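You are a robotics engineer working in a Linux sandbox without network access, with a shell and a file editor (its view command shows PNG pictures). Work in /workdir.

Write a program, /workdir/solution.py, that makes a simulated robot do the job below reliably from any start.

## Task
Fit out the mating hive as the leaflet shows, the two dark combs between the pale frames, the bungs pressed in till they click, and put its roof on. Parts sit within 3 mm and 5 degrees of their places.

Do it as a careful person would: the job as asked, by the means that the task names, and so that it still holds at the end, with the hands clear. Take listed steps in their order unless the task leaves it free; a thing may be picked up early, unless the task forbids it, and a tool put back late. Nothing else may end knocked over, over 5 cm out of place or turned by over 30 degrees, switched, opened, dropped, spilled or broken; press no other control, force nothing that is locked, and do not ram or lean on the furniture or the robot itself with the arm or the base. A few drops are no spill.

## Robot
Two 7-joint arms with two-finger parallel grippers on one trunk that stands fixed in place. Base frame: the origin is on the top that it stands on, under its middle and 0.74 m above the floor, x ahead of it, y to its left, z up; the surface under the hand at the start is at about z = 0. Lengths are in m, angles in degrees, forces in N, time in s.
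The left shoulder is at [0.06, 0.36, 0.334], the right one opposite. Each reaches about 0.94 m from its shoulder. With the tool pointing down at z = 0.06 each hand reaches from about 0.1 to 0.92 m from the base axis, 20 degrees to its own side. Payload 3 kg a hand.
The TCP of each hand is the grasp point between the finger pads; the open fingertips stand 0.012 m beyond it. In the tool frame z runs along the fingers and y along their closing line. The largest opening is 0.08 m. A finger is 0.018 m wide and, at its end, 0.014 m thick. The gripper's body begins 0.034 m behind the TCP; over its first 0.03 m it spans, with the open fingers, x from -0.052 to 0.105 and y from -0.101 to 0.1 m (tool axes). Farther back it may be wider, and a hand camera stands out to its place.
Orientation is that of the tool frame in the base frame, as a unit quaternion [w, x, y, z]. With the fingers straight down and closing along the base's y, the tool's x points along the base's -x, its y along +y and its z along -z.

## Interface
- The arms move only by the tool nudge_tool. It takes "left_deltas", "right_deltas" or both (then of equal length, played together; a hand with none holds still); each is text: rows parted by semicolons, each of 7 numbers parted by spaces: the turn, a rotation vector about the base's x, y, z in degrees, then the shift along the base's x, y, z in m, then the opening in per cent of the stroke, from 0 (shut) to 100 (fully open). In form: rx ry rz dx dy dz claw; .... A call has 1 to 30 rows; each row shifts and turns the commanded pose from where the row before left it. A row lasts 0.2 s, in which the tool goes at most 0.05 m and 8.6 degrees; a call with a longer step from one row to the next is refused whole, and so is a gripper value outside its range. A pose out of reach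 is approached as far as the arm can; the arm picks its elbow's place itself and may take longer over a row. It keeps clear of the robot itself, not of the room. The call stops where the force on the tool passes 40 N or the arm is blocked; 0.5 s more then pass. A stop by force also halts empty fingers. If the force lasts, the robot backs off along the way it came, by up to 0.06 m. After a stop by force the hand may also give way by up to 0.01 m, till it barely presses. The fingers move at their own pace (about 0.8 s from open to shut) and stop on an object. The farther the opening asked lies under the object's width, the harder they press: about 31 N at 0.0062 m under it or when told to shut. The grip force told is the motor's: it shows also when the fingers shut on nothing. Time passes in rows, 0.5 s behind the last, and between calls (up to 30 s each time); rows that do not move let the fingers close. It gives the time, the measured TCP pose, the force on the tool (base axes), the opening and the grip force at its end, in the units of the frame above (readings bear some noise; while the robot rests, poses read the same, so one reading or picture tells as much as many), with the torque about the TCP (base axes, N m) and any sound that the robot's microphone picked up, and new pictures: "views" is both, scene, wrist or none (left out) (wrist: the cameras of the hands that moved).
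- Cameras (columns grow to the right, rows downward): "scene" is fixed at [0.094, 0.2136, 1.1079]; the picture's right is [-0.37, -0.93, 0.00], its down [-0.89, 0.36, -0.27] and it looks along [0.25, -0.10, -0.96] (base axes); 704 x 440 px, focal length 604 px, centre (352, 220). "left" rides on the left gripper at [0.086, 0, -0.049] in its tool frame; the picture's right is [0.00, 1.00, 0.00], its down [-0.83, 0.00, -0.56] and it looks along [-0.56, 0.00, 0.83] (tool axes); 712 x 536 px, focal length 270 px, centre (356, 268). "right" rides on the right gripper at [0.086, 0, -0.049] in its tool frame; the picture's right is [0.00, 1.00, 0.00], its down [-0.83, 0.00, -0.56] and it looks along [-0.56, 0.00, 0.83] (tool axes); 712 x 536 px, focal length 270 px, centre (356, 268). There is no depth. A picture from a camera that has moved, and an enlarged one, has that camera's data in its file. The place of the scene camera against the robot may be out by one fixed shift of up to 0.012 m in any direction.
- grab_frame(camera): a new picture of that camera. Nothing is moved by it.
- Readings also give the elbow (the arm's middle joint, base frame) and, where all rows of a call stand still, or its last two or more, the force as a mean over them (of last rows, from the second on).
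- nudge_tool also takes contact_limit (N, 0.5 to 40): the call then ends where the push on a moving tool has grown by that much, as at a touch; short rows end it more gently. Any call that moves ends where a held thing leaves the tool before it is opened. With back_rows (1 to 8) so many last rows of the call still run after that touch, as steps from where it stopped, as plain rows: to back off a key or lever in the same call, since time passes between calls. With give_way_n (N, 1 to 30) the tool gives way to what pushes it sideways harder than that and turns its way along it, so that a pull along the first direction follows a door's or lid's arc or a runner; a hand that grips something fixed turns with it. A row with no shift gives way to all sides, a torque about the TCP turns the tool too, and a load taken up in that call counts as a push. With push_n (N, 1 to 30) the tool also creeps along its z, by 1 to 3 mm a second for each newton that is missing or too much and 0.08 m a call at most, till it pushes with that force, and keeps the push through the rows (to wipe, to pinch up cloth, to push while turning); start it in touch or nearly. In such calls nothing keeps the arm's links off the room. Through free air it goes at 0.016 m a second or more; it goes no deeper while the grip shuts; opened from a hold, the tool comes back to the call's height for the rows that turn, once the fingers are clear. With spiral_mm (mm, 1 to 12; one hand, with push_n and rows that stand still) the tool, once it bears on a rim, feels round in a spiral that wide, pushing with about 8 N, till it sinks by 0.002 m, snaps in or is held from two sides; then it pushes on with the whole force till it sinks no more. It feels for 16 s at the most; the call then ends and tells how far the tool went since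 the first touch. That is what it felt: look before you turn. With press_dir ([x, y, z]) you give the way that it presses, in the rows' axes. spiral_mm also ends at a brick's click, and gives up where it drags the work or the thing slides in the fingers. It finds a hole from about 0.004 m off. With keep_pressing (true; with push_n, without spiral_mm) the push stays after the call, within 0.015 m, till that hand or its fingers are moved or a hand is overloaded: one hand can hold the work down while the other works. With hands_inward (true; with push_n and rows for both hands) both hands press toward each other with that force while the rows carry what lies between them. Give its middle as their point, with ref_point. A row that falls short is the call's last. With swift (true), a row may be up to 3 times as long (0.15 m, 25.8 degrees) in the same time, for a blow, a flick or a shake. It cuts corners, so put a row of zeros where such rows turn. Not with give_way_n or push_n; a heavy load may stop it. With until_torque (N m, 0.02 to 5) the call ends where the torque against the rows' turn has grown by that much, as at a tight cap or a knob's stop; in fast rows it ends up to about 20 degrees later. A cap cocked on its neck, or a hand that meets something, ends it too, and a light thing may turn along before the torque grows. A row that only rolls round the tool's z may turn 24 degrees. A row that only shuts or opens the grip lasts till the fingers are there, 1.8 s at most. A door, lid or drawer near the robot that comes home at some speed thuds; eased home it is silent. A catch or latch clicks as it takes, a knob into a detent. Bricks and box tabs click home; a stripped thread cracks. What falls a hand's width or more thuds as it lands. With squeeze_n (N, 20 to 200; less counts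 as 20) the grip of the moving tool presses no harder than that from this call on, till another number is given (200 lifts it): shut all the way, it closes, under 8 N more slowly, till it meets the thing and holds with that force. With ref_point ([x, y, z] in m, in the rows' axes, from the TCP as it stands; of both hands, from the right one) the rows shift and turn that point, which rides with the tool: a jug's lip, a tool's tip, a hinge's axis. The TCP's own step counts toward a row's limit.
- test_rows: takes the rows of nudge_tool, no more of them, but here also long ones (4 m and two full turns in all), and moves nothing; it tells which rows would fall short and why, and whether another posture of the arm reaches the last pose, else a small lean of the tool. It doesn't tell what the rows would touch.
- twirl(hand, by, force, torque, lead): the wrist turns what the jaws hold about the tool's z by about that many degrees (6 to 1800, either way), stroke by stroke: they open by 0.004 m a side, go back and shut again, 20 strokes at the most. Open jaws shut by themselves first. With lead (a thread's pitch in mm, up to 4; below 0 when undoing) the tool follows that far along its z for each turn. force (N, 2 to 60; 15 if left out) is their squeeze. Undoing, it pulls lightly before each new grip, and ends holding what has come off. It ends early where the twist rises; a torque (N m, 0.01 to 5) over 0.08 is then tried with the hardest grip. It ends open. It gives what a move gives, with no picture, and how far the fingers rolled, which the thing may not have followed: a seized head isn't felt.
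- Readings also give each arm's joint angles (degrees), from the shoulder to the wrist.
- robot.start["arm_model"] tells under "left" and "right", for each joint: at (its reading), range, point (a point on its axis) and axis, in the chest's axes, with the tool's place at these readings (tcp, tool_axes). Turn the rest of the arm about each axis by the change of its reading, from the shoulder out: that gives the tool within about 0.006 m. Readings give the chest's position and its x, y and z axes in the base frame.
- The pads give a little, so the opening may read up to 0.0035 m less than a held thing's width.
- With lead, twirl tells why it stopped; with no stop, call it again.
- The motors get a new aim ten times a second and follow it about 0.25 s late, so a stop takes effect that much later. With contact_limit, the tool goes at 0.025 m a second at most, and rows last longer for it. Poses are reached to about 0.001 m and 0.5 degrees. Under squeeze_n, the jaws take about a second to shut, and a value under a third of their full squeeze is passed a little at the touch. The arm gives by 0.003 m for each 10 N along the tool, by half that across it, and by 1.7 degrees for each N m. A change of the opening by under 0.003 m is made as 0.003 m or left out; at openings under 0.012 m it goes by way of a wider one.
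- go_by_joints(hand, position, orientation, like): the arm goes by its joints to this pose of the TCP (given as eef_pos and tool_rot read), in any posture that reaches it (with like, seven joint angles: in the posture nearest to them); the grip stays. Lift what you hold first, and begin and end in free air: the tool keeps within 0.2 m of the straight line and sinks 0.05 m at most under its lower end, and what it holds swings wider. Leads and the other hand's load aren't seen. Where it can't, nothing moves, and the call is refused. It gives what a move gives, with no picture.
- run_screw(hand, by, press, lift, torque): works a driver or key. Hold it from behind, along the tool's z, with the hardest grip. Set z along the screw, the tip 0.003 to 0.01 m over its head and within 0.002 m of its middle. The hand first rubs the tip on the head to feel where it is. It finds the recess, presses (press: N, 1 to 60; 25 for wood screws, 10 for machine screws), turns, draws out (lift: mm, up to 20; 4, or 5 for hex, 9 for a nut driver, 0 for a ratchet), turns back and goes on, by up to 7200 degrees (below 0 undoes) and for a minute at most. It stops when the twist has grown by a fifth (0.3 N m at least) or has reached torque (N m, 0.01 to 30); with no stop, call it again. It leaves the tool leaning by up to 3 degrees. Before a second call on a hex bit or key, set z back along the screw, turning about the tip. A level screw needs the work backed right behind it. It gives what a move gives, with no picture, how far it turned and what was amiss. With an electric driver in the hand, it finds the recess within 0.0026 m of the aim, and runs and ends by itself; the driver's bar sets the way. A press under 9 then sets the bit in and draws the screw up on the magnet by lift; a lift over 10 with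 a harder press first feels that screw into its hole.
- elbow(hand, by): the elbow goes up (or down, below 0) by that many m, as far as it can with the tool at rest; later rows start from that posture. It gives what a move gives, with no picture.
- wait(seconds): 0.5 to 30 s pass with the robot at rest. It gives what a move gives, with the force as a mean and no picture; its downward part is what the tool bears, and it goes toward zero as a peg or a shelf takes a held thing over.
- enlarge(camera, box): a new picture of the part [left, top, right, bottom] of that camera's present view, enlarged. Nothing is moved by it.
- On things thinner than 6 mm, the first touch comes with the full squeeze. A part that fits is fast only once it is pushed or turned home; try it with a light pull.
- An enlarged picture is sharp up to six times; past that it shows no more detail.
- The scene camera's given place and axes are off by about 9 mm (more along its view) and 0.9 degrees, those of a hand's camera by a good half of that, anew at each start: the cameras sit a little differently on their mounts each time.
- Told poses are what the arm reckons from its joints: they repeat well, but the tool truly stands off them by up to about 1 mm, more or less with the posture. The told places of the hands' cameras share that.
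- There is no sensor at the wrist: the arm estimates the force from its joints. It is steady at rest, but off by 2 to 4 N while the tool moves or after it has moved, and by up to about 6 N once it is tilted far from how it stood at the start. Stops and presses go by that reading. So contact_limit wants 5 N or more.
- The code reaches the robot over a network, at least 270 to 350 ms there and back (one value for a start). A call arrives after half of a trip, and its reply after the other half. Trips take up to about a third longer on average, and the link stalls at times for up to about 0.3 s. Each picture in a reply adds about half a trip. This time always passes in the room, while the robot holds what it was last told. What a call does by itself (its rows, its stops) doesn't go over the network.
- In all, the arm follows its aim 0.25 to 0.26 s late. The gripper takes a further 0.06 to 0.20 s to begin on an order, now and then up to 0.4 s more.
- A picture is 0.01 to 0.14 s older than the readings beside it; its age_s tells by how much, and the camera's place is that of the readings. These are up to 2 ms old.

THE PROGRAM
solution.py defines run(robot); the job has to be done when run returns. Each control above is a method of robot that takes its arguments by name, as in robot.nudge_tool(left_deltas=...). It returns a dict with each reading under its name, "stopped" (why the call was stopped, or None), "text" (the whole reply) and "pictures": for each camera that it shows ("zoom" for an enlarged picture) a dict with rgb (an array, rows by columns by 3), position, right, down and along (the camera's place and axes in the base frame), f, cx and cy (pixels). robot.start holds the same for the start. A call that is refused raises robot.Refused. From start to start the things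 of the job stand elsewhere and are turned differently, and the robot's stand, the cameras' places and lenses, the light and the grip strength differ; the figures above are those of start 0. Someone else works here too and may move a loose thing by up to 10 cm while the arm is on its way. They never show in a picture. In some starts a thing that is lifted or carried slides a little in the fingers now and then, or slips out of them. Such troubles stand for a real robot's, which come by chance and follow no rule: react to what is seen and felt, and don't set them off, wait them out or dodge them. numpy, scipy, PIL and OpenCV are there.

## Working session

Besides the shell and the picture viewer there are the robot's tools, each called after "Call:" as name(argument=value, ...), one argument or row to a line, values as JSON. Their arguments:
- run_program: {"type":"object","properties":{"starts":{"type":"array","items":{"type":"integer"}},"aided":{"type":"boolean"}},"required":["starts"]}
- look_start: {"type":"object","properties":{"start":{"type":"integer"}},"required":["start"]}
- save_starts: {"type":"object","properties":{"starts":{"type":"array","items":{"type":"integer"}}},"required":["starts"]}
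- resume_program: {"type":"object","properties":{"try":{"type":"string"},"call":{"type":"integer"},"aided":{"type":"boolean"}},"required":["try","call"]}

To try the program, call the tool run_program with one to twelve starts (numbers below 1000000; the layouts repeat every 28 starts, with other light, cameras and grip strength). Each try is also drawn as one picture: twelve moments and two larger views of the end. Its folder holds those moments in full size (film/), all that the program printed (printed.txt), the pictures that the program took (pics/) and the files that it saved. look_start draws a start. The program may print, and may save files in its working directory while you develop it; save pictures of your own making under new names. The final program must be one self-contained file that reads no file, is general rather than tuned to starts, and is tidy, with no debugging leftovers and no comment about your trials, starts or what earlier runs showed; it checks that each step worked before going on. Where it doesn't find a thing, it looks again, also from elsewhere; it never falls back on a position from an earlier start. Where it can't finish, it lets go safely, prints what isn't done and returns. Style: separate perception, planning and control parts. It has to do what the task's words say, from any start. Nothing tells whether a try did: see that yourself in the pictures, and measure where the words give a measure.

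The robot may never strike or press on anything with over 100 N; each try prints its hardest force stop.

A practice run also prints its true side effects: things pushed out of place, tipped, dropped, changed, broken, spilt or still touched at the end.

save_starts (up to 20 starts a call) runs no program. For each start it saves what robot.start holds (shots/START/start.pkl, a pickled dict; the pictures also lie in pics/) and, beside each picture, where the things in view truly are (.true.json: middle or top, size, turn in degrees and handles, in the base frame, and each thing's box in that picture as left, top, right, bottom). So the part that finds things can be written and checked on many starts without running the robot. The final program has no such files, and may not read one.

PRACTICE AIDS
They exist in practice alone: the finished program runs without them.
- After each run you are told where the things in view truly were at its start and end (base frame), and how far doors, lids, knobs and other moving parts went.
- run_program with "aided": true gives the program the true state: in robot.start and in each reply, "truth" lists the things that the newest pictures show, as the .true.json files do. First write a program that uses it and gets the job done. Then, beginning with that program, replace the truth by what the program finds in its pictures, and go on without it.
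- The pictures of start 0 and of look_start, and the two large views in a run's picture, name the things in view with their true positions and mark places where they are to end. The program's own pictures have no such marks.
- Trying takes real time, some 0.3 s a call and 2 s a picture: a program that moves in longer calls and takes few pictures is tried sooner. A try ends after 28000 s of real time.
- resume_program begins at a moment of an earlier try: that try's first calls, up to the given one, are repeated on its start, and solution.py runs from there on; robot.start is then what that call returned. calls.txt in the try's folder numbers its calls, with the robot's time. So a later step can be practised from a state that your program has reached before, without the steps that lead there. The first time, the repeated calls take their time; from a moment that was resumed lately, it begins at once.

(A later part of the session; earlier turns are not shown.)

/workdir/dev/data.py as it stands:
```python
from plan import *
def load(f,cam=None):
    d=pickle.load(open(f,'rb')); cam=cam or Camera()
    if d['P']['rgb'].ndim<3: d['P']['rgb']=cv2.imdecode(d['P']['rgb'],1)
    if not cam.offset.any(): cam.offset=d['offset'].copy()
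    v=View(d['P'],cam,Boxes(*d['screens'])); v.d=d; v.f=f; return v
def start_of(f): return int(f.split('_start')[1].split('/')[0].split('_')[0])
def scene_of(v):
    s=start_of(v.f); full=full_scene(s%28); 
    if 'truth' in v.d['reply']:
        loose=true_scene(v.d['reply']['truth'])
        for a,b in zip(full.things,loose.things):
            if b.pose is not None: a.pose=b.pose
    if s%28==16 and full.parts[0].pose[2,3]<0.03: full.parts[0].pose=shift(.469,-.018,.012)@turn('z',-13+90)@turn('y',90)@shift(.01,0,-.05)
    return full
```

View /workdir/runs/033_start214/film.png

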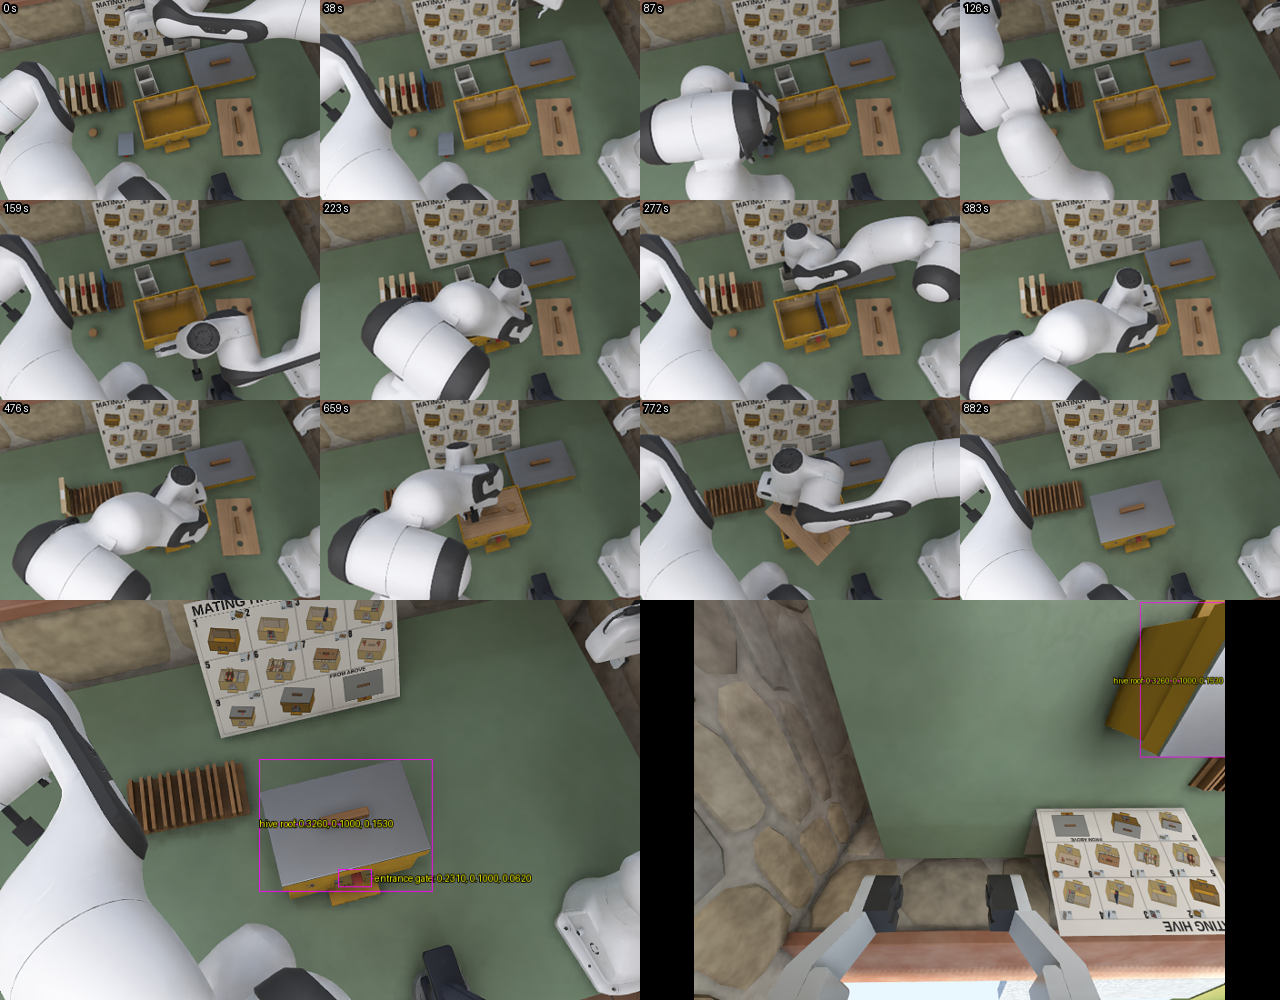

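```bash
cd /workdir; awk '/#382 /,0' runs/033_start214/log.txt | cut -c1-200 | head -130
```

```text
#382 t=763.0 nudge r n=12 {'contact_limit': 6.0} p=[325.6 174.3 156.7] F=[-0.1 -0.4 -1.7] M=[-0.04 -0.2  -0.04] w=50.5  
#383 t=764.8 nudge r n=1  p=[325.6 174.  156.6] F=[ 0.  -0.4 -2. ] M=[-0.03 -0.21 -0.12] w=32.1  
#384 t=766.5 nudge r n=4  p=[325.1 174.  187. ] F=[ 0.5  0.3 -4.2] M=[ 0.15  0.02 -0.16] w=32.1  
#385 t=767.5 nudge r n=1  p=[324.9 173.7 201.1] F=[ 1.4 -0.1 -3.1] M=[ 0.27  0.21 -0.15] w=32.1  
#386 t=769.1 nudge r n=3  p=[326.  173.5 276.9] F=[ 0.8  3.2 -2.6] M=[-0.16  0.04 -0.17] w=32.1  
STEP insert
#387 t=771.6 go_by r n=1  p=[325.2 175.5 269.5] F=[ 1.8 -0.3 -2.9] M=[ 0.15 -0.02 -0.1 ] w=32.1  
#388 t=771.6 grab_frame right
    fit BUNG s=2 sup=0.54 n=50 d=[0.06 0.45 0.64] r=[ 0.5  -0.18  0.  ] -> [326.  175.8 249.3] [  0.79  -0.17 -89.75]
    fit BUNG s=8 sup=0.58 n=47 d=[0.46 1.08 1.03] r=[ 1.48 -0.7   0.01] -> [326.7 175.4 249.6] [  1.77  -0.69 -89.76]
    fit BUNG s=14 sup=0.58 n=48 d=[0.19 0.63 0.79] r=[ 1.49 -0.21  0.02] -> [326.2 175.7 249.4] [  1.78  -0.19 -89.74]
PRINT second bung: the second bung can't be made out in the right hand
STEP put_back
STEP set_down
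#389 t=774.8 go_by r n=1  p=[325.7 174.6 270.1] F=[ 0.1 -0.3 -1.5] M=[ 0.18 -0.08 -0.18] w=32.1  
#390 t=774.8 grab_frame right
    fit BUNG s=2 sup=0.76 n=49 d=[-0.06  0.19  0.22] r=[ 1.22 -0.56  0.01] -> [325.4 175.4 249.4] [  1.32   0.05 -30.16]
    fit BUNG s=8 sup=0.72 n=46 d=[-0.22  0.11  0.22] r=[ 2.13 -0.91  0.02] -> [325.2 175.4 249.4] [  2.23  -0.3  -30.16]
    fit BUNG s=14 sup=0.77 n=48 d=[-0.05  0.3   0.3 ] r=[2.43 0.04 0.05] -> [325.4 175.5 249.5] [  2.53   0.65 -30.11]
#391 t=776.5 nudge r n=1  p=[326.  175.1 269.9] F=[ 1.   0.2 -1.2] M=[-0.04  0.03 -0.12] w=32.1  
#392 t=781.7 nudge r n=11 {'contact_limit': 6.0} p=[326.  174.6 161.9] F=[-0.9  0.  -2.5] M=[ 0.1  -0.14  0.02] w=32.1  
#393 t=784.6 nudge r n=10 {'contact_limit': 6.0} p=[326.  174.4 153.5] F=[-0.2  0.5 -2.2] M=[-0.08 -0.16 -0.09] w=32.1  
#394 t=785.8 nudge r n=1  p=[326.2 174.3 152.6] F=[-0.4  0.3 -1.1] M=[-0.17 -0.22 -0.06] w=50.2  
#395 t=787.5 nudge r n=4  p=[326.1 173.9 182.8] F=[ 0.6  0.7 -1.5] M=[-0.12  0.02 -0.24] w=50.2  
#396 t=789.0 nudge r n=3  p=[325.8 174.5 269.4] F=[ 0.8  1.1 -3.2] M=[-0.1   0.03 -0.21] w=50.2  
#397 t=789.0 grab_frame right
    fit BUNG s=3 sup=0.65 n=57 d=[-2.2  -2.38  1.16] r=[ 0.04  0.01 -0.01] -> [322.3 173.8 134. ] [ -0.1    0.23 -29.8 ]
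    fit BUNG s=3 sup=0.49 n=108 d=[-0.92  1.28 -1.82] r=[-0.01  0.12 -0.02] -> [320.9 173.1 158.8] [179.89   0.1  -29.78]
  best BUNG sup=0.00 col=0.00 n=0 [0. 0. 0.] [0. 0. 0.] 0.0s
STEP look_round
#398 t=794.3 go_by r n=1  p=[ 379.9 -359.4  414.3] F=[ 1.4  0.4 -1.2] M=[-0.11 -0.01 -0.08] w=50.2  
#399 t=796.6 go_by l n=1  p=[368.  173.3 460.9] F=[0.3 0.9 1.1] M=[-0.02 -0.01  0.07] w=79.6  
#400 t=796.6 grab_frame left
#401 t=799.4 go_by l n=1  p=[250.2 187.4 354.3] F=[-0.3  0.4  1.4] M=[ 0.09 -0.14  0.05] w=79.6  
#402 t=799.4 grab_frame left
#403 t=803.7 go_by l n=1  p=[363.3 240.8 354.5] F=[-1.3  0.3  0.1] M=[-0.09 -0.22  0.01] w=79.6  
#404 t=803.7 grab_frame left
#405 t=809.4 go_by l n=1  p=[277.6 115.6 354.5] F=[ 0.3  1.8 -0.1] M=[-0.05  0.   -0.1 ] w=79.6  
#406 t=809.4 grab_frame left
  best BUNG sup=0.57 col=0.43 n=168 [532.4 269.5   0.1] [ 0.    0.   -0.87] 0.6s
  free BUNG sup=0.87 col=0.59 n=229 [323.1 178.3 126.7] [17.06  8.33 29.9 ] mid [326.14 176.13 137.57] 2.8s
==== roof (after call 406)
PLAN fit roof right cost 0.7 tilt 0  (0, 0, 54) w16  0.3s
STEP preview_seat
#407 t=817.7 nudge r n=1  p=[ 379.9 -359.7  414.2] F=[ 1.1  0.8 -0.8] M=[-0.01  0.03 -0.07] w=80.1  
#408 t=820.8 go_by l n=1  p=[380.  554.3 414.1] F=[ 0.3 -0.4  0.7] M=[ 0.12 -0.04  0.08] w=79.6  
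#409 t=823.5 go_by r n=1  p=[324.9 100.7 269.9] F=[-0.2  2.1 -0.6] M=[ 0.03 -0.16 -0.08] w=80.1  ['LIKE [ 56.   1.   4. 126.  -0.  52. -30.] GOT [ 51.   2.   9. 126.  -0.  53. -30.]']
#410 t=823.5 grab_frame right
    fit HIVE s=1.5 sup=1.00 n=210 d=[ 0.72 -0.78  0.13] r=[-0.    0.   -0.12] -> [325.7  99.5   0.3] [-0.    0.   -0.12]
STEP take
#411 t=825.7 nudge r n=1  p=[324.9 100.6 269.7] F=[-0.3  2.2 -0.3] M=[-0.08 -0.21 -0.05] w=39.9  
#412 t=828.5 go_by r n=1  p=[ 518.4 -177.1  269.6] F=[-0.8  2.5 -1.4] M=[-0.18 -0.21 -0.08] w=39.9  
#413 t=828.5 grab_frame right
    fit ROOF s=3 sup=0.99 n=133 d=[-0.1   2.24 -0.76] r=[ 0.13 -0.1  -0.16] -> [ 519.5 -179.9    0.2] [ -0.13   0.16 179.12]
  best LEAFLET sup=0.67 col=0.66 n=85 [839.5 -39.1  -0. ] [ -0.04  33.06 113.48] 0.4s
  changes ['leaflet']
PRINT roof: the leaflet is not where it was
PLAN fit roof left cost 1.0 tilt -0  (0, 0, 54) w16  0.4s
STEP preview_seat
#414 t=831.5 nudge l n=1  p=[380.2 554.1 413.9] F=[ 0.1 -0.3  0.5] M=[ 0.07 -0.11  0.07] w=79.6  
#415 t=834.2 go_by r n=1  p=[ 379.7 -359.5  414. ] F=[ 0.5  0.7 -1.6] M=[ 0.   -0.08 -0.31] w=39.9  
#416 t=837.4 go_by l n=1  p=[324.9  99.9 270.2] F=[0.6 1.6 1.3] M=[-0.1   0.04  0.12] w=79.6  
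#417 t=837.4 grab_frame left
    fit HIVE s=1.5 sup=1.00 n=210 d=[ 0.85 -0.06  0.23] r=[ 0.04  0.   -0.01] -> [325.8 100.2   0.4] [ 0.04  0.   -0.01]
STEP take
#418 t=839.5 nudge l n=1  p=[325.2 100.2 270.4] F=[0.6 1.6 1.3] M=[-0.09  0.04  0.12] w=39.6  
#419 t=842.6 go_by l n=1  p=[ 519.  -180.3  269.3] F=[0.8 1.5 1.9] M=[-0.06  0.04  0.13] w=39.6  
#420 t=842.6 grab_frame left
    fit ROOF s=3 sup=0.92 n=131 d=[-0.31 -4.12 -0.34] r=[ 0.02 -0.03  0.09] -> [ 519.8 -175.8    0.2] [ -0.11   0.12 179.2 ]
#421 t=845.6 nudge l n=6  p=[ 520.2 -175.8  105.1] F=[-0.3  1.9  1.5] M=[-0.14 -0.11  0.04] w=39.6  
#422 t=845.6 grab_frame left
    fit ROOF s=3 sup=0.87 n=106 d=[ 0.18  0.42 -1.34] r=[ 0.06 -0.06 -0.11] -> [ 519.7 -176.2   -0.9] [ -0.05   0.06 179.09]
#423 t=849.8 nudge l n=13 {'contact_limit': 6.0} p=[ 519.1 -176.    58.2] F=[-0.2  0.5  1. ] M=[ 0.07 -0.17  0.15] w=39.6  
#424 t=851.3 nudge l n=1  p=[ 519.2 -176.    58.2] F=[0.  0.6 1. ] M=[ 0.05 -0.26  0.18] w=16.0  
#425 t=853.0 nudge l n=4  p=[ 519.  -175.7   88.3] F=[ 0.1  0.5 -3.9] M=[ 0.06 -0.07 -0.11] w=16.0  
#426 t=854.1 nudge l n=1  p=[ 519. -176.  104.] F=[-0.4  1.2 -2.8] M=[-0.14 -0.09 -0.01] w=16.0  
#427 t=856.1 nudge l n=6  p=[ 518.8 -175.9  269.6] F=[ 0.   1.4 -3.7] M=[-0.02 -0.03  0.03] w=16.0  
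STEP insert
#428 t=858.8 go_by l n=1  p=[324.7 -49.6 290. ] F=[-0.1  0.5 -2.4] M=[ 0.11 -0.2   0.09] w=16.0  
#429 t=860.7 go_by l n=1  p=[325.  100.4 269.6] F=[-0.3  0.8 -2.6] M=[-0.05 -0.12  0.04] w=16.0  
#430 t=860.7 grab_frame left
    fit ROOF s=2 sup=0.79 n=84 d=[ 0.    1.14 -0.86] r=[-0.27 -0.09  0.13] -> [325.5  98.8 210.8] [  -0.07   -0.1  -179.89]
    fit ROOF s=8 sup=0.78 n=82 d=[ 0.3   4.79 -0.95] r=[-0.15  0.1   0.28] -> [325.2  95.1 210.7] [   0.05    0.09 -179.74]
    fit ROOF s=14 sup=0.81 n=84 d=[ 0.31  3.98 -0.67] r=[-0.71  0.34 -0.53] -> [325.2  96.  211. ] [ -0.51   0.32 179.45]
#431 t=862.5 nudge l n=1  p=[324.8 101.5 270.9] F=[-0.2  0.8 -3.2] M=[-0.06 -0.04  0.03] w=16.0  
#432 t=864.1 nudge l n=4  p=[324.8 101.7 220.8] F=[-0.4  1.4 -3. ] M=[-0.2  -0.05  0.06] w=16.0  
#433 t=864.1 grab_frame left
    fit ROOF s=2 sup=0.78 n=79 d=[ 0.2   0.38 -0.71] r=[ 0.06 -0.06  0.04] -> [325.2  99.8 161.2] [  -0.09   -0.08 -179.85]
    fit ROOF s=8 sup=0.78 n=79 d=[ 0.2   0.43 -0.72] r=[ 0.06 -0.06  0.04] -> [325.2  99.7 161.2] [  -0.09   -0.09 -179.85]
    fit ROOF s=14 sup=0.78 n=79 d=[ 0.21  0.44 -0.72] r=[ 0.06 -0.06  0.04] -> [325.1  99.7 161.2] [  -0.09   -0.08 -179.85]
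#434 t=868.3 nudge l n=13 {'contact_limit': 8.0} p=[325.6 102.4 199.2] F=[-0.7  1.  -2.8] M=[-0.11 -0.17  0.11] w=16.0  
#435 t=870.2 nudge l n=5 {'contact_limit': 8.0} p=[325.8 102.2 179.3] F=[-1.7  0.2  1. ] M=[0.28 0.09 0.19] w=16.0  
#436 t=871.9 nudge l n=1  p=[325.9 102.1 179.4] F=[-1.4  0.8  1.5] M=[-0.06 -0.15  0.2 ] w=18.0  
#437 t=873.6 nudge l n=4  p=[325.4 102.5 209.2] F=[-0.9  1.  -0.2] M=[-0.08 -0.19  0.01] w=18.0  
#438 t=874.7 nudge l n=1  p=[326.1 102.4 220.9] F=[-0.7  0.8 -0.1] M=[-0.1  -0.02 -0.03] w=18.0  
#439 t=876.0 nudge l n=2  p=[325.3 102.7 270.8] F=[-0.2  1.3  0. ] M=[-0.12 -0.1  -0.06] w=18.0  
#440 t=877.6 nudge l n=1  p=[325.7 102.4 270.5] F=[0.  1.5 0.5] M=[-0.16  0.02  0.03] w=79.7  
STEP sits_right
#441 t=877.6 grab_frame left
    fit ROOF s=1.5 sup=0.95 n=132 d=[-0.09 -0.79  0.47] r=[-0.1   0.34 -0.06] -> [326.1 101.1 120.2] [ -0.19   0.09 179.69]
    fit ROOF s=1.5 sup=0.95 n=132 d=[-0.26 -1.01 -1.09] r=[-0.15  0.12 -0.3 ] -> [326.1 101.2 120.3] [ -0.18   0.11 179.69]
STEP stand_clear
#442 t=881.5 go_by l n=1  p=[379.6 554.7 414.1] F=[ 0.5  0.7 -0.1] M=[-0.03 -0.15  0.06] w=79.7  
PRINT The hive is fitted out.
```

```bash
cd /workdir; cat dev/ov.py | head -30; dev/py ov.py /workdir/runs/033_start214 410 417 400 339; ls -la /tmp/m.jpg
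```

```text
# usage: ov.py RUN n1 n2 ... -> /tmp/m.jpg with the last fit(s) of each view drawn
from data import *
import sol
def fits_of(f):
    out=[]
    if os.path.exists(f):
        with open(f,'rb') as h:
            while True:
                try: out.append(pickle.load(h))
                except EOFError: break
    return out
if __name__=='__main__':
    run=sys.argv[1]; ims=[]
    for n in sys.argv[2:]:
        f=f'/workdir/runs/{run}/v{int(n):03d}'; v=load(f+'.pkl'); last={x[0]:x for x in fits_of(f+'.fits')}
        im=overlay(v,[(getattr(sol,k),x[2]) for k,x in last.items()],sc=1.0); cv2.putText(im,n,(5,20),0,.7,(0,255,255),2); ims.append(im)
    grid(ims,2 if len(ims)<5 else 3,'/tmp/m.jpg',w=1400 if len(ims)>1 else None)Traceback (most recent call last):
  File "/workdir/dev/ov.py", line 15, in <module>
    f=f'/workdir/runs/{run}/v{int(n):03d}'; v=load(f+'.pkl'); last={x[0]:x for x in fits_of(f+'.fits')}
                                              ~~~~^^^^^^^^^^
  File "/workdir/dev/data.py", line 3, in load
    d=pickle.load(open(f,'rb')); cam=cam or Camera()
                  ~~~~^^^^^^^^
FileNotFoundError: [Errno 2] No such file or directory: '/workdir/runs//workdir/runs/033_start214/v410.pkl'
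ls: cannot access '/tmp/m.jpg': No such file or directory
```

View /tmp/m.jpg

```text
The path /tmp/m.jpg does not exist. Please provide a valid path.
```

```bash
cd /workdir; ls runs/033_start214/v*.pkl | tail -3; ls runs/033_start214/pics | tail -12; du -sh runs/033_start214; dev/py ov.py 033_start214 410 417 400 339; ls -la /tmp/m.jpg
```

```text
runs/033_start214/v430.pkl
runs/033_start214/v433.pkl
runs/033_start214/v441.pkl
467_left.json
467_left.png
470_left.json
470_left.png
472_left.json
472_left.png
480_left.json
480_left.png
484_left.json
484_left.png
492_left.json
492_left.png
86M	runs/033_start214
-rw-r--r-- 1 agent agent 210981 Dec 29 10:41 /tmp/m.jpg
```

View /tmp/m.jpg

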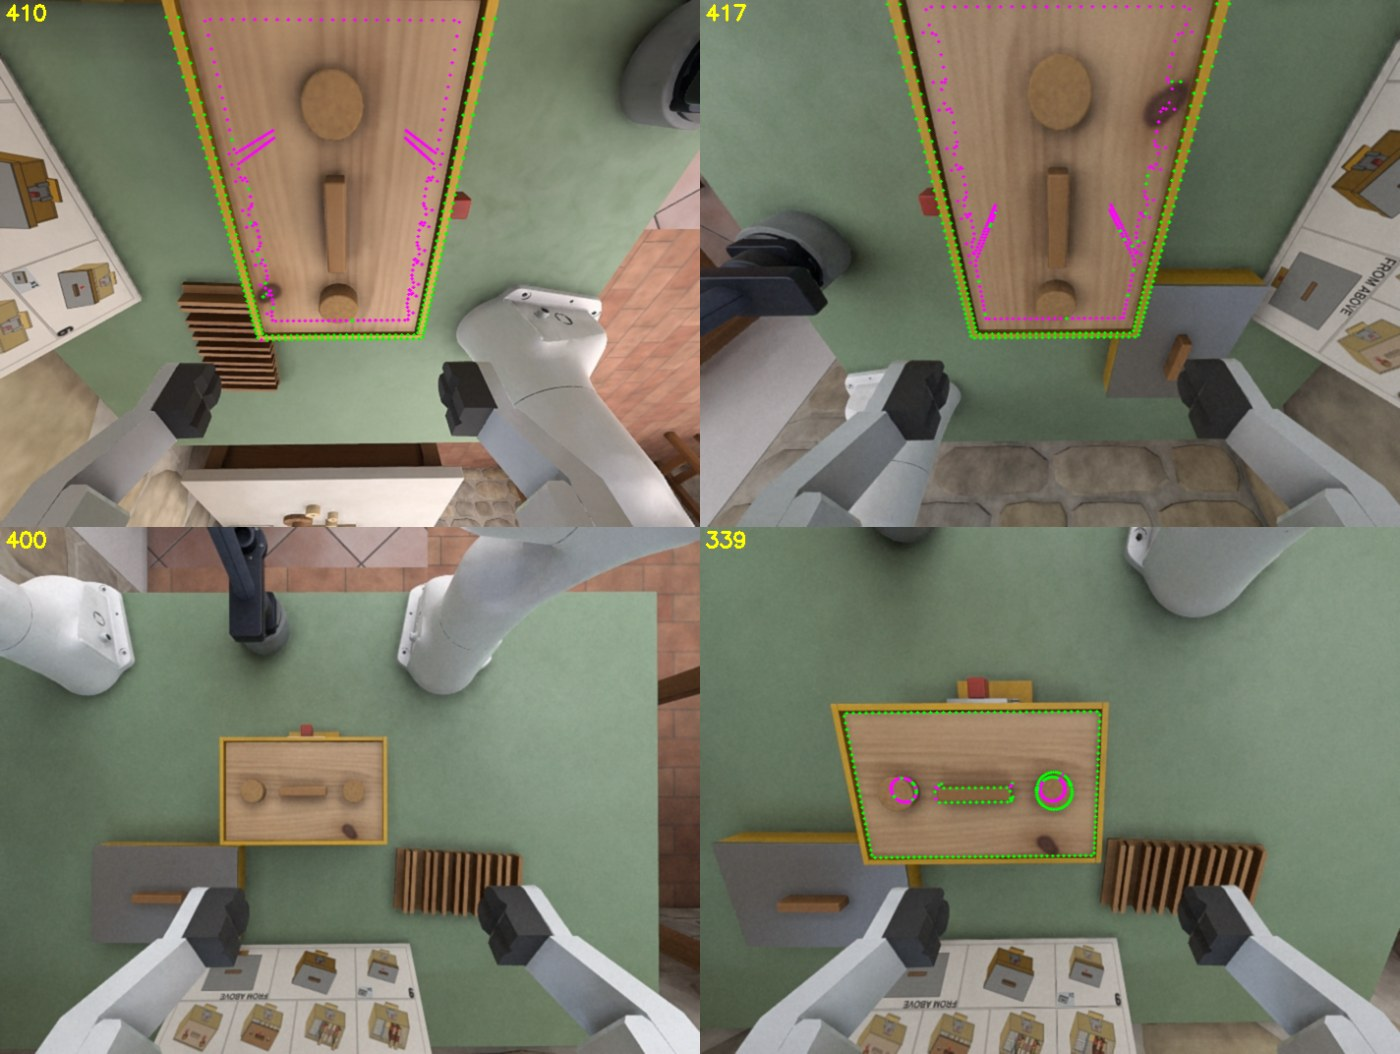

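```bash
cd /workdir; for s in 210 211; do echo == $s; grep -B9 -A8 "PRINT first bung" runs/033_start$s/log.txt | cut -c1-170; done; echo == 196;  grep -B7 -A3 "PRINT first bung" runs/032_start196/log.txt | cut -c1-170; echo == 213; grep -B8 -A8 "PRINT crown" runs/033_start213/log.txt | cut -c1-170; grep -h "passed its limit" runs/033_start21[02]/log.txt | cut -c1-200
```

```text
== 210
STEP take
#311 t=654.4 nudge r n=1  p=[273.9 -52.4 269.7] F=[-1.1  0.2 -1.5] M=[ 0.13  0.03 -0.03] w=49.9  
#312 t=658.5 go_by r n=1  p=[296.9 339.4 270.3] F=[ 0.1 -2.1 -0.1] M=[ 0.58  0.   -0.1 ] w=49.9  
#313 t=658.5 grab_frame right
    fit BUNG s=3 sup=0.88 n=57 d=[ 0.24  0.32 -0.16] r=[-0.01  0.    0.04] -> [297.6 339.6   0. ] [-0.02  0.01 -0.68]
#314 t=662.0 nudge r n=7  p=[297.7 340.   69.4] F=[ 0.4 -0.4  0.9] M=[ 0.1   0.15 -0.09] w=49.9  
#315 t=662.0 grab_frame right
    fit BUNG s=3 sup=0.01 n=57 d=[-0.05  0.03  0.  ] r=[-0. -0. -0.] -> [297.5 339.6   0. ] [-0.02  0.01 -0.68]
  best BUNG sup=0.96 col=0.81 n=69 [283.6 278.3   0.4] [0.   0.   4.69] 0.0s
PRINT first bung: the first bung is not where it was
#316 t=664.4 nudge r n=4  p=[297.5 339.3  98.6] F=[ 1.   0.2 -0.5] M=[ 0.15  0.28 -0.25] w=49.9  
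#317 t=666.4 nudge r n=6  p=[297.5 339.2 270.1] F=[-0.5 -0.1  0.1] M=[ 0.12  0.05 -0.18] w=49.9  
PLAN fit first bung right cost 1.8 tilt 15  (0, 0, 15) w34  4.6s
STEP take
#318 t=672.1 nudge r n=1  p=[297.3 339.4 269.9] F=[-0.6 -0.2  0.3] M=[ 0.12  0.05 -0.18] w=49.9  
#319 t=673.8 go_by r n=1  p=[283.  278.4 270.1] F=[ 0.   1.2 -0.8] M=[ 0.03  0.18 -0.13] w=49.9  
#320 t=673.8 grab_frame right
    fit BUNG s=3 sup=0.88 n=57 d=[-0.11  0.79 -0.13] r=[-0.    0.01  0.03] -> [283.4 279.1   0.3] [-0.    0.01  4.73]
== 211
==== first bung (after call 259)
PLAN fit first bung left cost 2.5 tilt 15  (0, 0, 15) w34  5.1s
STEP take
#260 t=546.9 nudge l n=1  p=[380.3 359.8 414.1] F=[ 0.  -1.  -0.6] M=[0.15 0.11 0.12] w=49.6  
#261 t=551.2 go_by r n=1  p=[ 379.8 -703.9  414.3] F=[0.1 0.  0.4] M=[-0.05  0.18  0.04] w=79.6  
#262 t=553.8 go_by l n=1  p=[290.2  58.  269.7] F=[0.8 0.5 1.2] M=[0.16 0.32 0.15] w=49.6  
#263 t=553.8 grab_frame left
    fit BUNG s=3 sup=0.65 n=57 d=[ 1.31 -1.64 -0.02] r=[-0.    0.    0.02] -> [292.2  56.9   0.1] [-0.01 -0.   15.  ]
  best BUNG sup=0.58 col=0.82 n=57 [289.3  58.5  -0. ] [-0.   -0.   10.56] 0.0s
PRINT first bung: the first bung is not where it was
STEP look_round
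#264 t=556.8 go_by l n=1  p=[280.1  68.3 383. ] F=[ 0.1  0.2 -1.3] M=[-0.07  0.04  0.08] w=49.6  
#265 t=556.8 grab_frame left
#266 t=559.1 go_by l n=1  p=[244.5 118.7 354.6] F=[0.7 0.  0.7] M=[0.06 0.12 0.04] w=49.6  
#267 t=559.1 grab_frame left
#268 t=562.6 go_by l n=1  p=[328.1  91.4 289.6] F=[0.4 0.  0.2] M=[-0.06  0.12  0.13] w=49.6  
#269 t=562.6 grab_frame left
#270 t=567.9 go_by l n=1  p=[248.8  31.8 289.5] F=[ 1.3  0.  -0.3] M=[0.09 0.24 0.07] w=49.6  
--
  best BUNG sup=0.83 col=0.93 n=216 [289.4  58.5  -0.5] [-0.01 -0.   11.44] 0.1s
  free BUNG sup=0.87 col=0.51 n=216 [289.9  58.   -1.5] [-0.84 -0.7  -0.95] mid [289.72  58.21   9.97] 3.6s
PLAN fit first bung left cost 2.6 tilt 15  (0, 0, 15) w34  4.0s
STEP take
#272 t=580.4 nudge l n=1  p=[248.7  31.8 289.4] F=[ 1.3 -0.1 -0.3] M=[0.11 0.24 0.08] w=49.6  
#273 t=582.6 go_by l n=1  p=[289.1  58.7 269.4] F=[ 0.7 -0.8 -0.1] M=[0.21 0.05 0.  ] w=49.6  
#274 t=582.6 grab_frame left
    fit BUNG s=3 sup=0.61 n=57 d=[ 0.11  0.28 -0.07] r=[ 0.   -0.    0.02] -> [289.4  58.8  -0.1] [-0.01 -0.   11.46]
  best BUNG sup=0.70 col=0.82 n=57 [289.4  58.7  -0.1] [ 0.   -0.   -7.13] 0.0s
PRINT first bung: the first bung is not where it was
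PLAN fit first bung left cost 2.6 tilt 15  (0, 0, 15) w34  6.4s
STEP take
#275 t=591.4 nudge l n=1  p=[289.1  58.6 269.5] F=[ 1.  -0.5 -0.1] M=[ 0.18  0.08 -0.01] w=49.6  
#276 t=593.4 go_by l n=1  p=[289.2  58.7 269.6] F=[-0.3 -1.1 -0.4] M=[-0.08  0.13  0.01] w=49.6  
#277 t=593.4 grab_frame left
    fit BUNG s=3 sup=0.70 n=57 d=[ 1.9  -2.26  0.  ] r=[-0.  0.  0.] -> [291.   56.2   0. ] [-0.   -0.   -7.12]
  best BUNG sup=0.74 col=0.82 n=57 [289.7  58.9  -0. ] [-0.    0.   17.68] 0.0s
#278 t=597.0 nudge l n=7  p=[290.7  55.4  67.4] F=[ 1.  -0.1 -1. ] M=[-0.02  0.24  0.12] w=49.6  
== 196
PLAN fit first bung left cost 2.0 tilt 15  (0, 0, 15) w34  1.8s
STEP take
#292 t=564.3 nudge l n=1  p=[325.5  98.5 270.1] F=[ 0.3  1.  -1.7] M=[ 0.07  0.15 -0.14] w=50.0  
#293 t=567.4 go_by l n=1  p=[364.3 470.3 270. ] F=[ 0.1  2.3 -1.8] M=[-0.05  0.02  0.05] w=50.0  
#294 t=567.4 grab_frame left
    fit BUNG s=3 sup=0.65 n=57 d=[-0.84 -0.44 -0.09] r=[-0.   -0.   -0.02] -> [363.8 469.3  -0.1] [-0.01 -0.    0.84]
  best BUNG sup=0.67 col=0.82 n=57 [363.6 469.4  -0. ] [-0.   -0.   -6.92] 0.0s
PRINT first bung: the first bung is not where it was
PLAN fit first bung left cost 2.1 tilt 15  (0, 0, 15) w34  2.0s
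STEP take
#295 t=571.3 nudge l n=1  p=[364.5 470.1 269.8] F=[ 0.2  2.1 -2. ] M=[-0.07  0.06  0.07] w=50.0  
== 213
#247 t=498.8 nudge l n=1  p=[ 178.8 -174.8   67. ] F=[ 4.3 -0.6 -6.4] M=[ 0.38 -0.05  0.04] w=13.8  
#248 t=501.1 nudge l n=7  p=[ 177.9 -174.3  270.5] F=[ 1.9 -0.2 -3. ] M=[ 0.05  0.15 -0.08] w=13.8  
STEP insert
#249 t=503.2 go_by l n=1  p=[324.9 100.9 270.2] F=[ 1.6 -1.4 -2.3] M=[ 0.26 -0.05 -0.09] w=13.8  
#250 t=503.2 grab_frame left
    fit CROWN s=2 sup=0.18 n=154 d=[-0.03 -1.66 -0.64] r=[-1.37  0.1   0.04] -> [325.4 102.6 248.9] [ -1.28   0.23 179.94]
    fit CROWN s=8 sup=0.15 n=180 d=[-0.37 18.9  -8.48] r=[10.11  0.25 -0.47] -> [325.7  82.1 241.1] [ 10.21   0.42 179.46]
    fit CROWN s=14 sup=0.15 n=147 d=[-0.62 21.47  5.53] r=[22.43  0.2  -0.09] -> [325.9  79.5 255.1] [ 22.52   0.34 179.85]
PRINT crown board: the crown board can't be made out in the left hand
STEP put_back
STEP set_down
#251 t=506.7 go_by l n=1  p=[ 177.6 -174.9  270.3] F=[ 2.6  1.6 -1.2] M=[-0.08  0.07  0.07] w=13.8  ['LIKE [ 76.   4.   2. 123.   0.  53. -16.] GOT [ 68.   4.   9. 123.  
#252 t=506.7 grab_frame left
    fit CROWN s=2 sup=0.16 n=163 d=[0.11 0.44 0.37] r=[1.78 0.09 0.05] -> [ 177.9 -175.3  250. ] [  1.81   0.14 176.63]
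    fit CROWN s=8 sup=0.08 n=147 d=[-0.06 21.75  2.95] r=[20.44  0.07  0.11] -> [ 176.8 -196.5  252.6] [ 20.46   0.1  176.7 ]
    fit CROWN s=14 sup=0.10 n=156 d=[  0.4    9.34 -17.64] r=[43.15 -0.06 -0.66] -> [ 177.1 -184.1  232. ] [ 43.17   0.23 175.96]
#253 t=508.5 nudge l n=1  p=[ 177.6 -174.9  270.3] F=[ 2.6  1.6 -1.1] M=[-0.09  0.08  0.06] w=13.8  
--
#271 t=551.0 nudge l n=1  p=[ 178.7 -175.    68. ] F=[ 3.4 -0.4 -5.7] M=[ 0.23 -0.35  0.13] w=13.8  
#272 t=553.2 nudge l n=7  p=[ 177.7 -174.7  270.5] F=[ 0.8  0.6 -2.3] M=[-0.03 -0.01 -0.04] w=13.8  
STEP insert
#273 t=555.3 go_by l n=1  p=[325.8 100.6 270.4] F=[ 1.3 -1.2 -1.5] M=[ 0.12 -0.09 -0.06] w=13.8  
#274 t=555.3 grab_frame left
    fit CROWN s=2 sup=0.16 n=155 d=[-0.07 -1.71 -1.23] r=[-1.52  0.04 -0.1 ] -> [325.8 102.3 248.9] [  -1.38    0.22 -179.73]
    fit CROWN s=8 sup=0.16 n=127 d=[0.14 8.76 8.63] r=[16.69 -0.22  0.29] -> [325.6  91.9 258.8] [  16.83   -0.08 -179.37]
    fit CROWN s=14 sup=0.15 n=152 d=[-0.13  9.32  5.61] r=[27.72 -0.72 -1.22] -> [325.9  91.3 255.8] [ 27.87  -0.22 179.03]
PRINT crown board: the crown board can't be made out in the left hand
STEP put_back
STEP set_down
#275 t=558.8 go_by l n=1  p=[ 179.2 -174.7  270.2] F=[ 0.8  0.2 -1.5] M=[ 0.08 -0.11  0.07] w=13.8  ['LIKE [ 77.   4.   1. 123.  -0.  53. -16.] GOT [ 70.   4.   7. 123.  
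#276 t=558.8 grab_frame left
    fit CROWN s=2 sup=0.12 n=167 d=[-0.08  2.06  0.92] r=[ 5.11 -0.03 -0.07] -> [ 179.1 -176.7  250.9] [  5.17   0.22 176.81]
    fit CROWN s=8 sup=0.11 n=154 d=[-0.05 11.72  6.71] r=[20.66 -0.08 -0.01] -> [ 178.6 -186.3  256.6] [ 20.72   0.17 176.86]
    fit CROWN s=14 sup=0.16 n=121 d=[-0.32 12.32  9.97] r=[7.06 1.01 0.19] -> [ 178.8 -186.9  259.9] [  7.12   1.24 177.14]
#277 t=561.4 nudge l n=1  p=[ 178.3 -175.3  270. ] F=[ 1.7  0.7 -1.8] M=[0.1  0.02 0.12] w=13.8  
#273 t=572.1 nudge r n=18 {'contact_limit': 5.0} p=[ 277.6 -471.3   22.9] F=[0.1 0.6 1.8] M=[-0.06  0.11 -0.08] w=0.0 stopped in row 11 (right hand): the force on the tool passed its limit at 40 N (th
#322 t=642.6 nudge r n=12 {'contact_limit': 36.0} p=[326.9 -76.1 148.6] F=[ 0.6 -0.8  1. ] M=[-0.14  0.11  0.17] w=31.8 stopped in row 11 (right hand): the force on the tool passed its limit at 44 N (
```

```bash
cd /workdir; sed -n '/==== crown/,/#250 /p' runs/033_start213/log.txt | cut -c1-170; sed -n '/#277 /,/==== first bung/p' runs/033_start213/log.txt | cut -c1-170 | grep -E "PLAN|fit|STEP"; dev/py ov.py 033_start213 243 250 252 274
```

```text
==== crown board (after call 235)
PLAN fit crown board left cost 1.0 tilt -0  (0, 0, 16) w14  0.5s
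STEP preview_seat
#236 t=478.8 nudge l n=1  p=[326.6 190.1 271.2] F=[ 2.2 -0.3 -2. ] M=[ 0.08  0.05 -0.15] w=79.7  
#237 t=481.5 go_by l n=1  p=[325.3 100.2 269.4] F=[ 1.8  1.4 -0.8] M=[-0.08  0.08 -0.05] w=79.7  
#238 t=481.5 grab_frame left
    fit HIVE s=1.5 sup=0.93 n=349 d=[ 0.32 -2.55  0.45] r=[ 0.04 -0.02 -0.09] -> [325.8  98.1   0.3] [ 0.04 -0.02 -0.03]
STEP take
#239 t=483.6 nudge l n=1  p=[325.4 100.4 269.4] F=[ 1.7  1.4 -0.7] M=[-0.09  0.08 -0.04] w=38.1  
#240 t=486.4 go_by l n=1  p=[ 179.  -173.5  269.9] F=[ 0.7  0.4 -0.8] M=[ 0.05 -0.03 -0.05] w=38.1  ['LIKE [ 76.   4.   2. 123.  -0.  53. -16.] GOT [ 68.   4.   9. 124.  
#241 t=486.4 grab_frame left
    fit CROWN s=3 sup=0.99 n=232 d=[0.34 0.54 0.86] r=[0.01 0.06 0.07] -> [ 178.  -174.9    2.1] [ -0.04  -0.   176.64]
#242 t=490.5 nudge l n=7  p=[ 177.9 -175.1   68.7] F=[ 1.9 -1.2 -0.7] M=[ 0.19  0.05 -0.02] w=38.1  
#243 t=490.5 grab_frame left
    fit CROWN s=3 sup=0.93 n=193 d=[-0.03  0.24  0.42] r=[ 0.06  0.05 -0.06] -> [ 178.  -175.1    2.6] [  0.02   0.05 176.58]
#244 t=494.5 nudge l n=12 {'contact_limit': 6.0} p=[ 177.6 -175.2   23.2] F=[ 1.2 -0.5  1.6] M=[ 0.06 -0.03  0.24] w=38.1  
#245 t=496.0 nudge l n=1  p=[ 177.5 -175.    23.2] F=[ 0.8 -0.5  0.9] M=[ 0.26 -0.19  0.23] w=13.8  
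#246 t=497.7 nudge l n=4  p=[ 178.3 -174.8   52.5] F=[ 2.7  1.6 -4.8] M=[ 0.16  0.02 -0.07] w=13.8  
#247 t=498.8 nudge l n=1  p=[ 178.8 -174.8   67. ] F=[ 4.3 -0.6 -6.4] M=[ 0.38 -0.05  0.04] w=13.8  
#248 t=501.1 nudge l n=7  p=[ 177.9 -174.3  270.5] F=[ 1.9 -0.2 -3. ] M=[ 0.05  0.15 -0.08] w=13.8  
STEP insert
#249 t=503.2 go_by l n=1  p=[324.9 100.9 270.2] F=[ 1.6 -1.4 -2.3] M=[ 0.26 -0.05 -0.09] w=13.8  
#250 t=503.2 grab_frame left
    fit CROWN s=3 sup=0.20 n=238 d=[ 1.24  0.94 -1.15] r=[-0.39  0.13  0.2 ] -> [ 176.5 -176.2   60.7] [ -0.16   0.39 177.  ]
    fit CROWN s=3 sup=0.31 n=113 d=[11.02 -0.09  2.32] r=[ 0.14  0.74 -0.63] -> [ 165.5 -175.7   64.3] [179.97  -0.35 177.63]
PLAN fit crown board left cost 3.2 tilt -0  (0, 0, 16) w14  0.5s
STEP preview_seat
    fit HIVE s=1.5 sup=0.92 n=348 d=[ 0.3  -2.13  0.05] r=[ 0.    0.   -0.09] -> [325.8  98.5  -0.1] [ 0.    0.   -0.02]
STEP take
    fit CROWN s=3 sup=0.99 n=237 d=[-0.1   0.19  0.91] r=[-0.04 -0.06  0.02] -> [ 179.3 -152.3    2.2] [-0.04 -0.1  -2.44]
    fit CROWN s=3 sup=0.93 n=195 d=[-0.11 -0.35 -0.09] r=[ 0.03  0.03 -0.  ] -> [ 179.1 -152.6    2.1] [-0.   -0.07 -2.44]
STEP insert
    fit CROWN s=2 sup=0.85 n=150 d=[0.09 2.19 0.03] r=[ 4.37 -0.44 -0.01] -> [325.7 100.  249.5] [   4.6    -0.42 -179.96]
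    fit CROWN s=2 sup=0.83 n=147 d=[ 0.2  -0.72 -0.28] r=[ 0.06 -0.07  0.05] -> [325.4  98.7 146.7] [   0.12    0.16 -179.91]
STEP sits_right
    fit HIVE s=1.5 sup=1.00 n=206 d=[ 0.3  -1.94  0.21] r=[-0.   0.  -0.1] -> [325.8  98.7   0. ] [-0.    0.   -0.03]
    fit CROWN s=1.5 sup=0.85 n=225 d=[-0.23 -0.19  0.05] r=[-0.11 -0.07 -0.05] -> [325.6  98.1 127. ] [  -0.15   -0.07 -179.96]
    fit CROWN s=1.5 sup=0.85 n=225 d=[0.18 0.48 1.87] r=[-0.14 -0.07  0.06] -> [325.6  98.2 126.9] [  -0.14   -0.08 -179.97]
```

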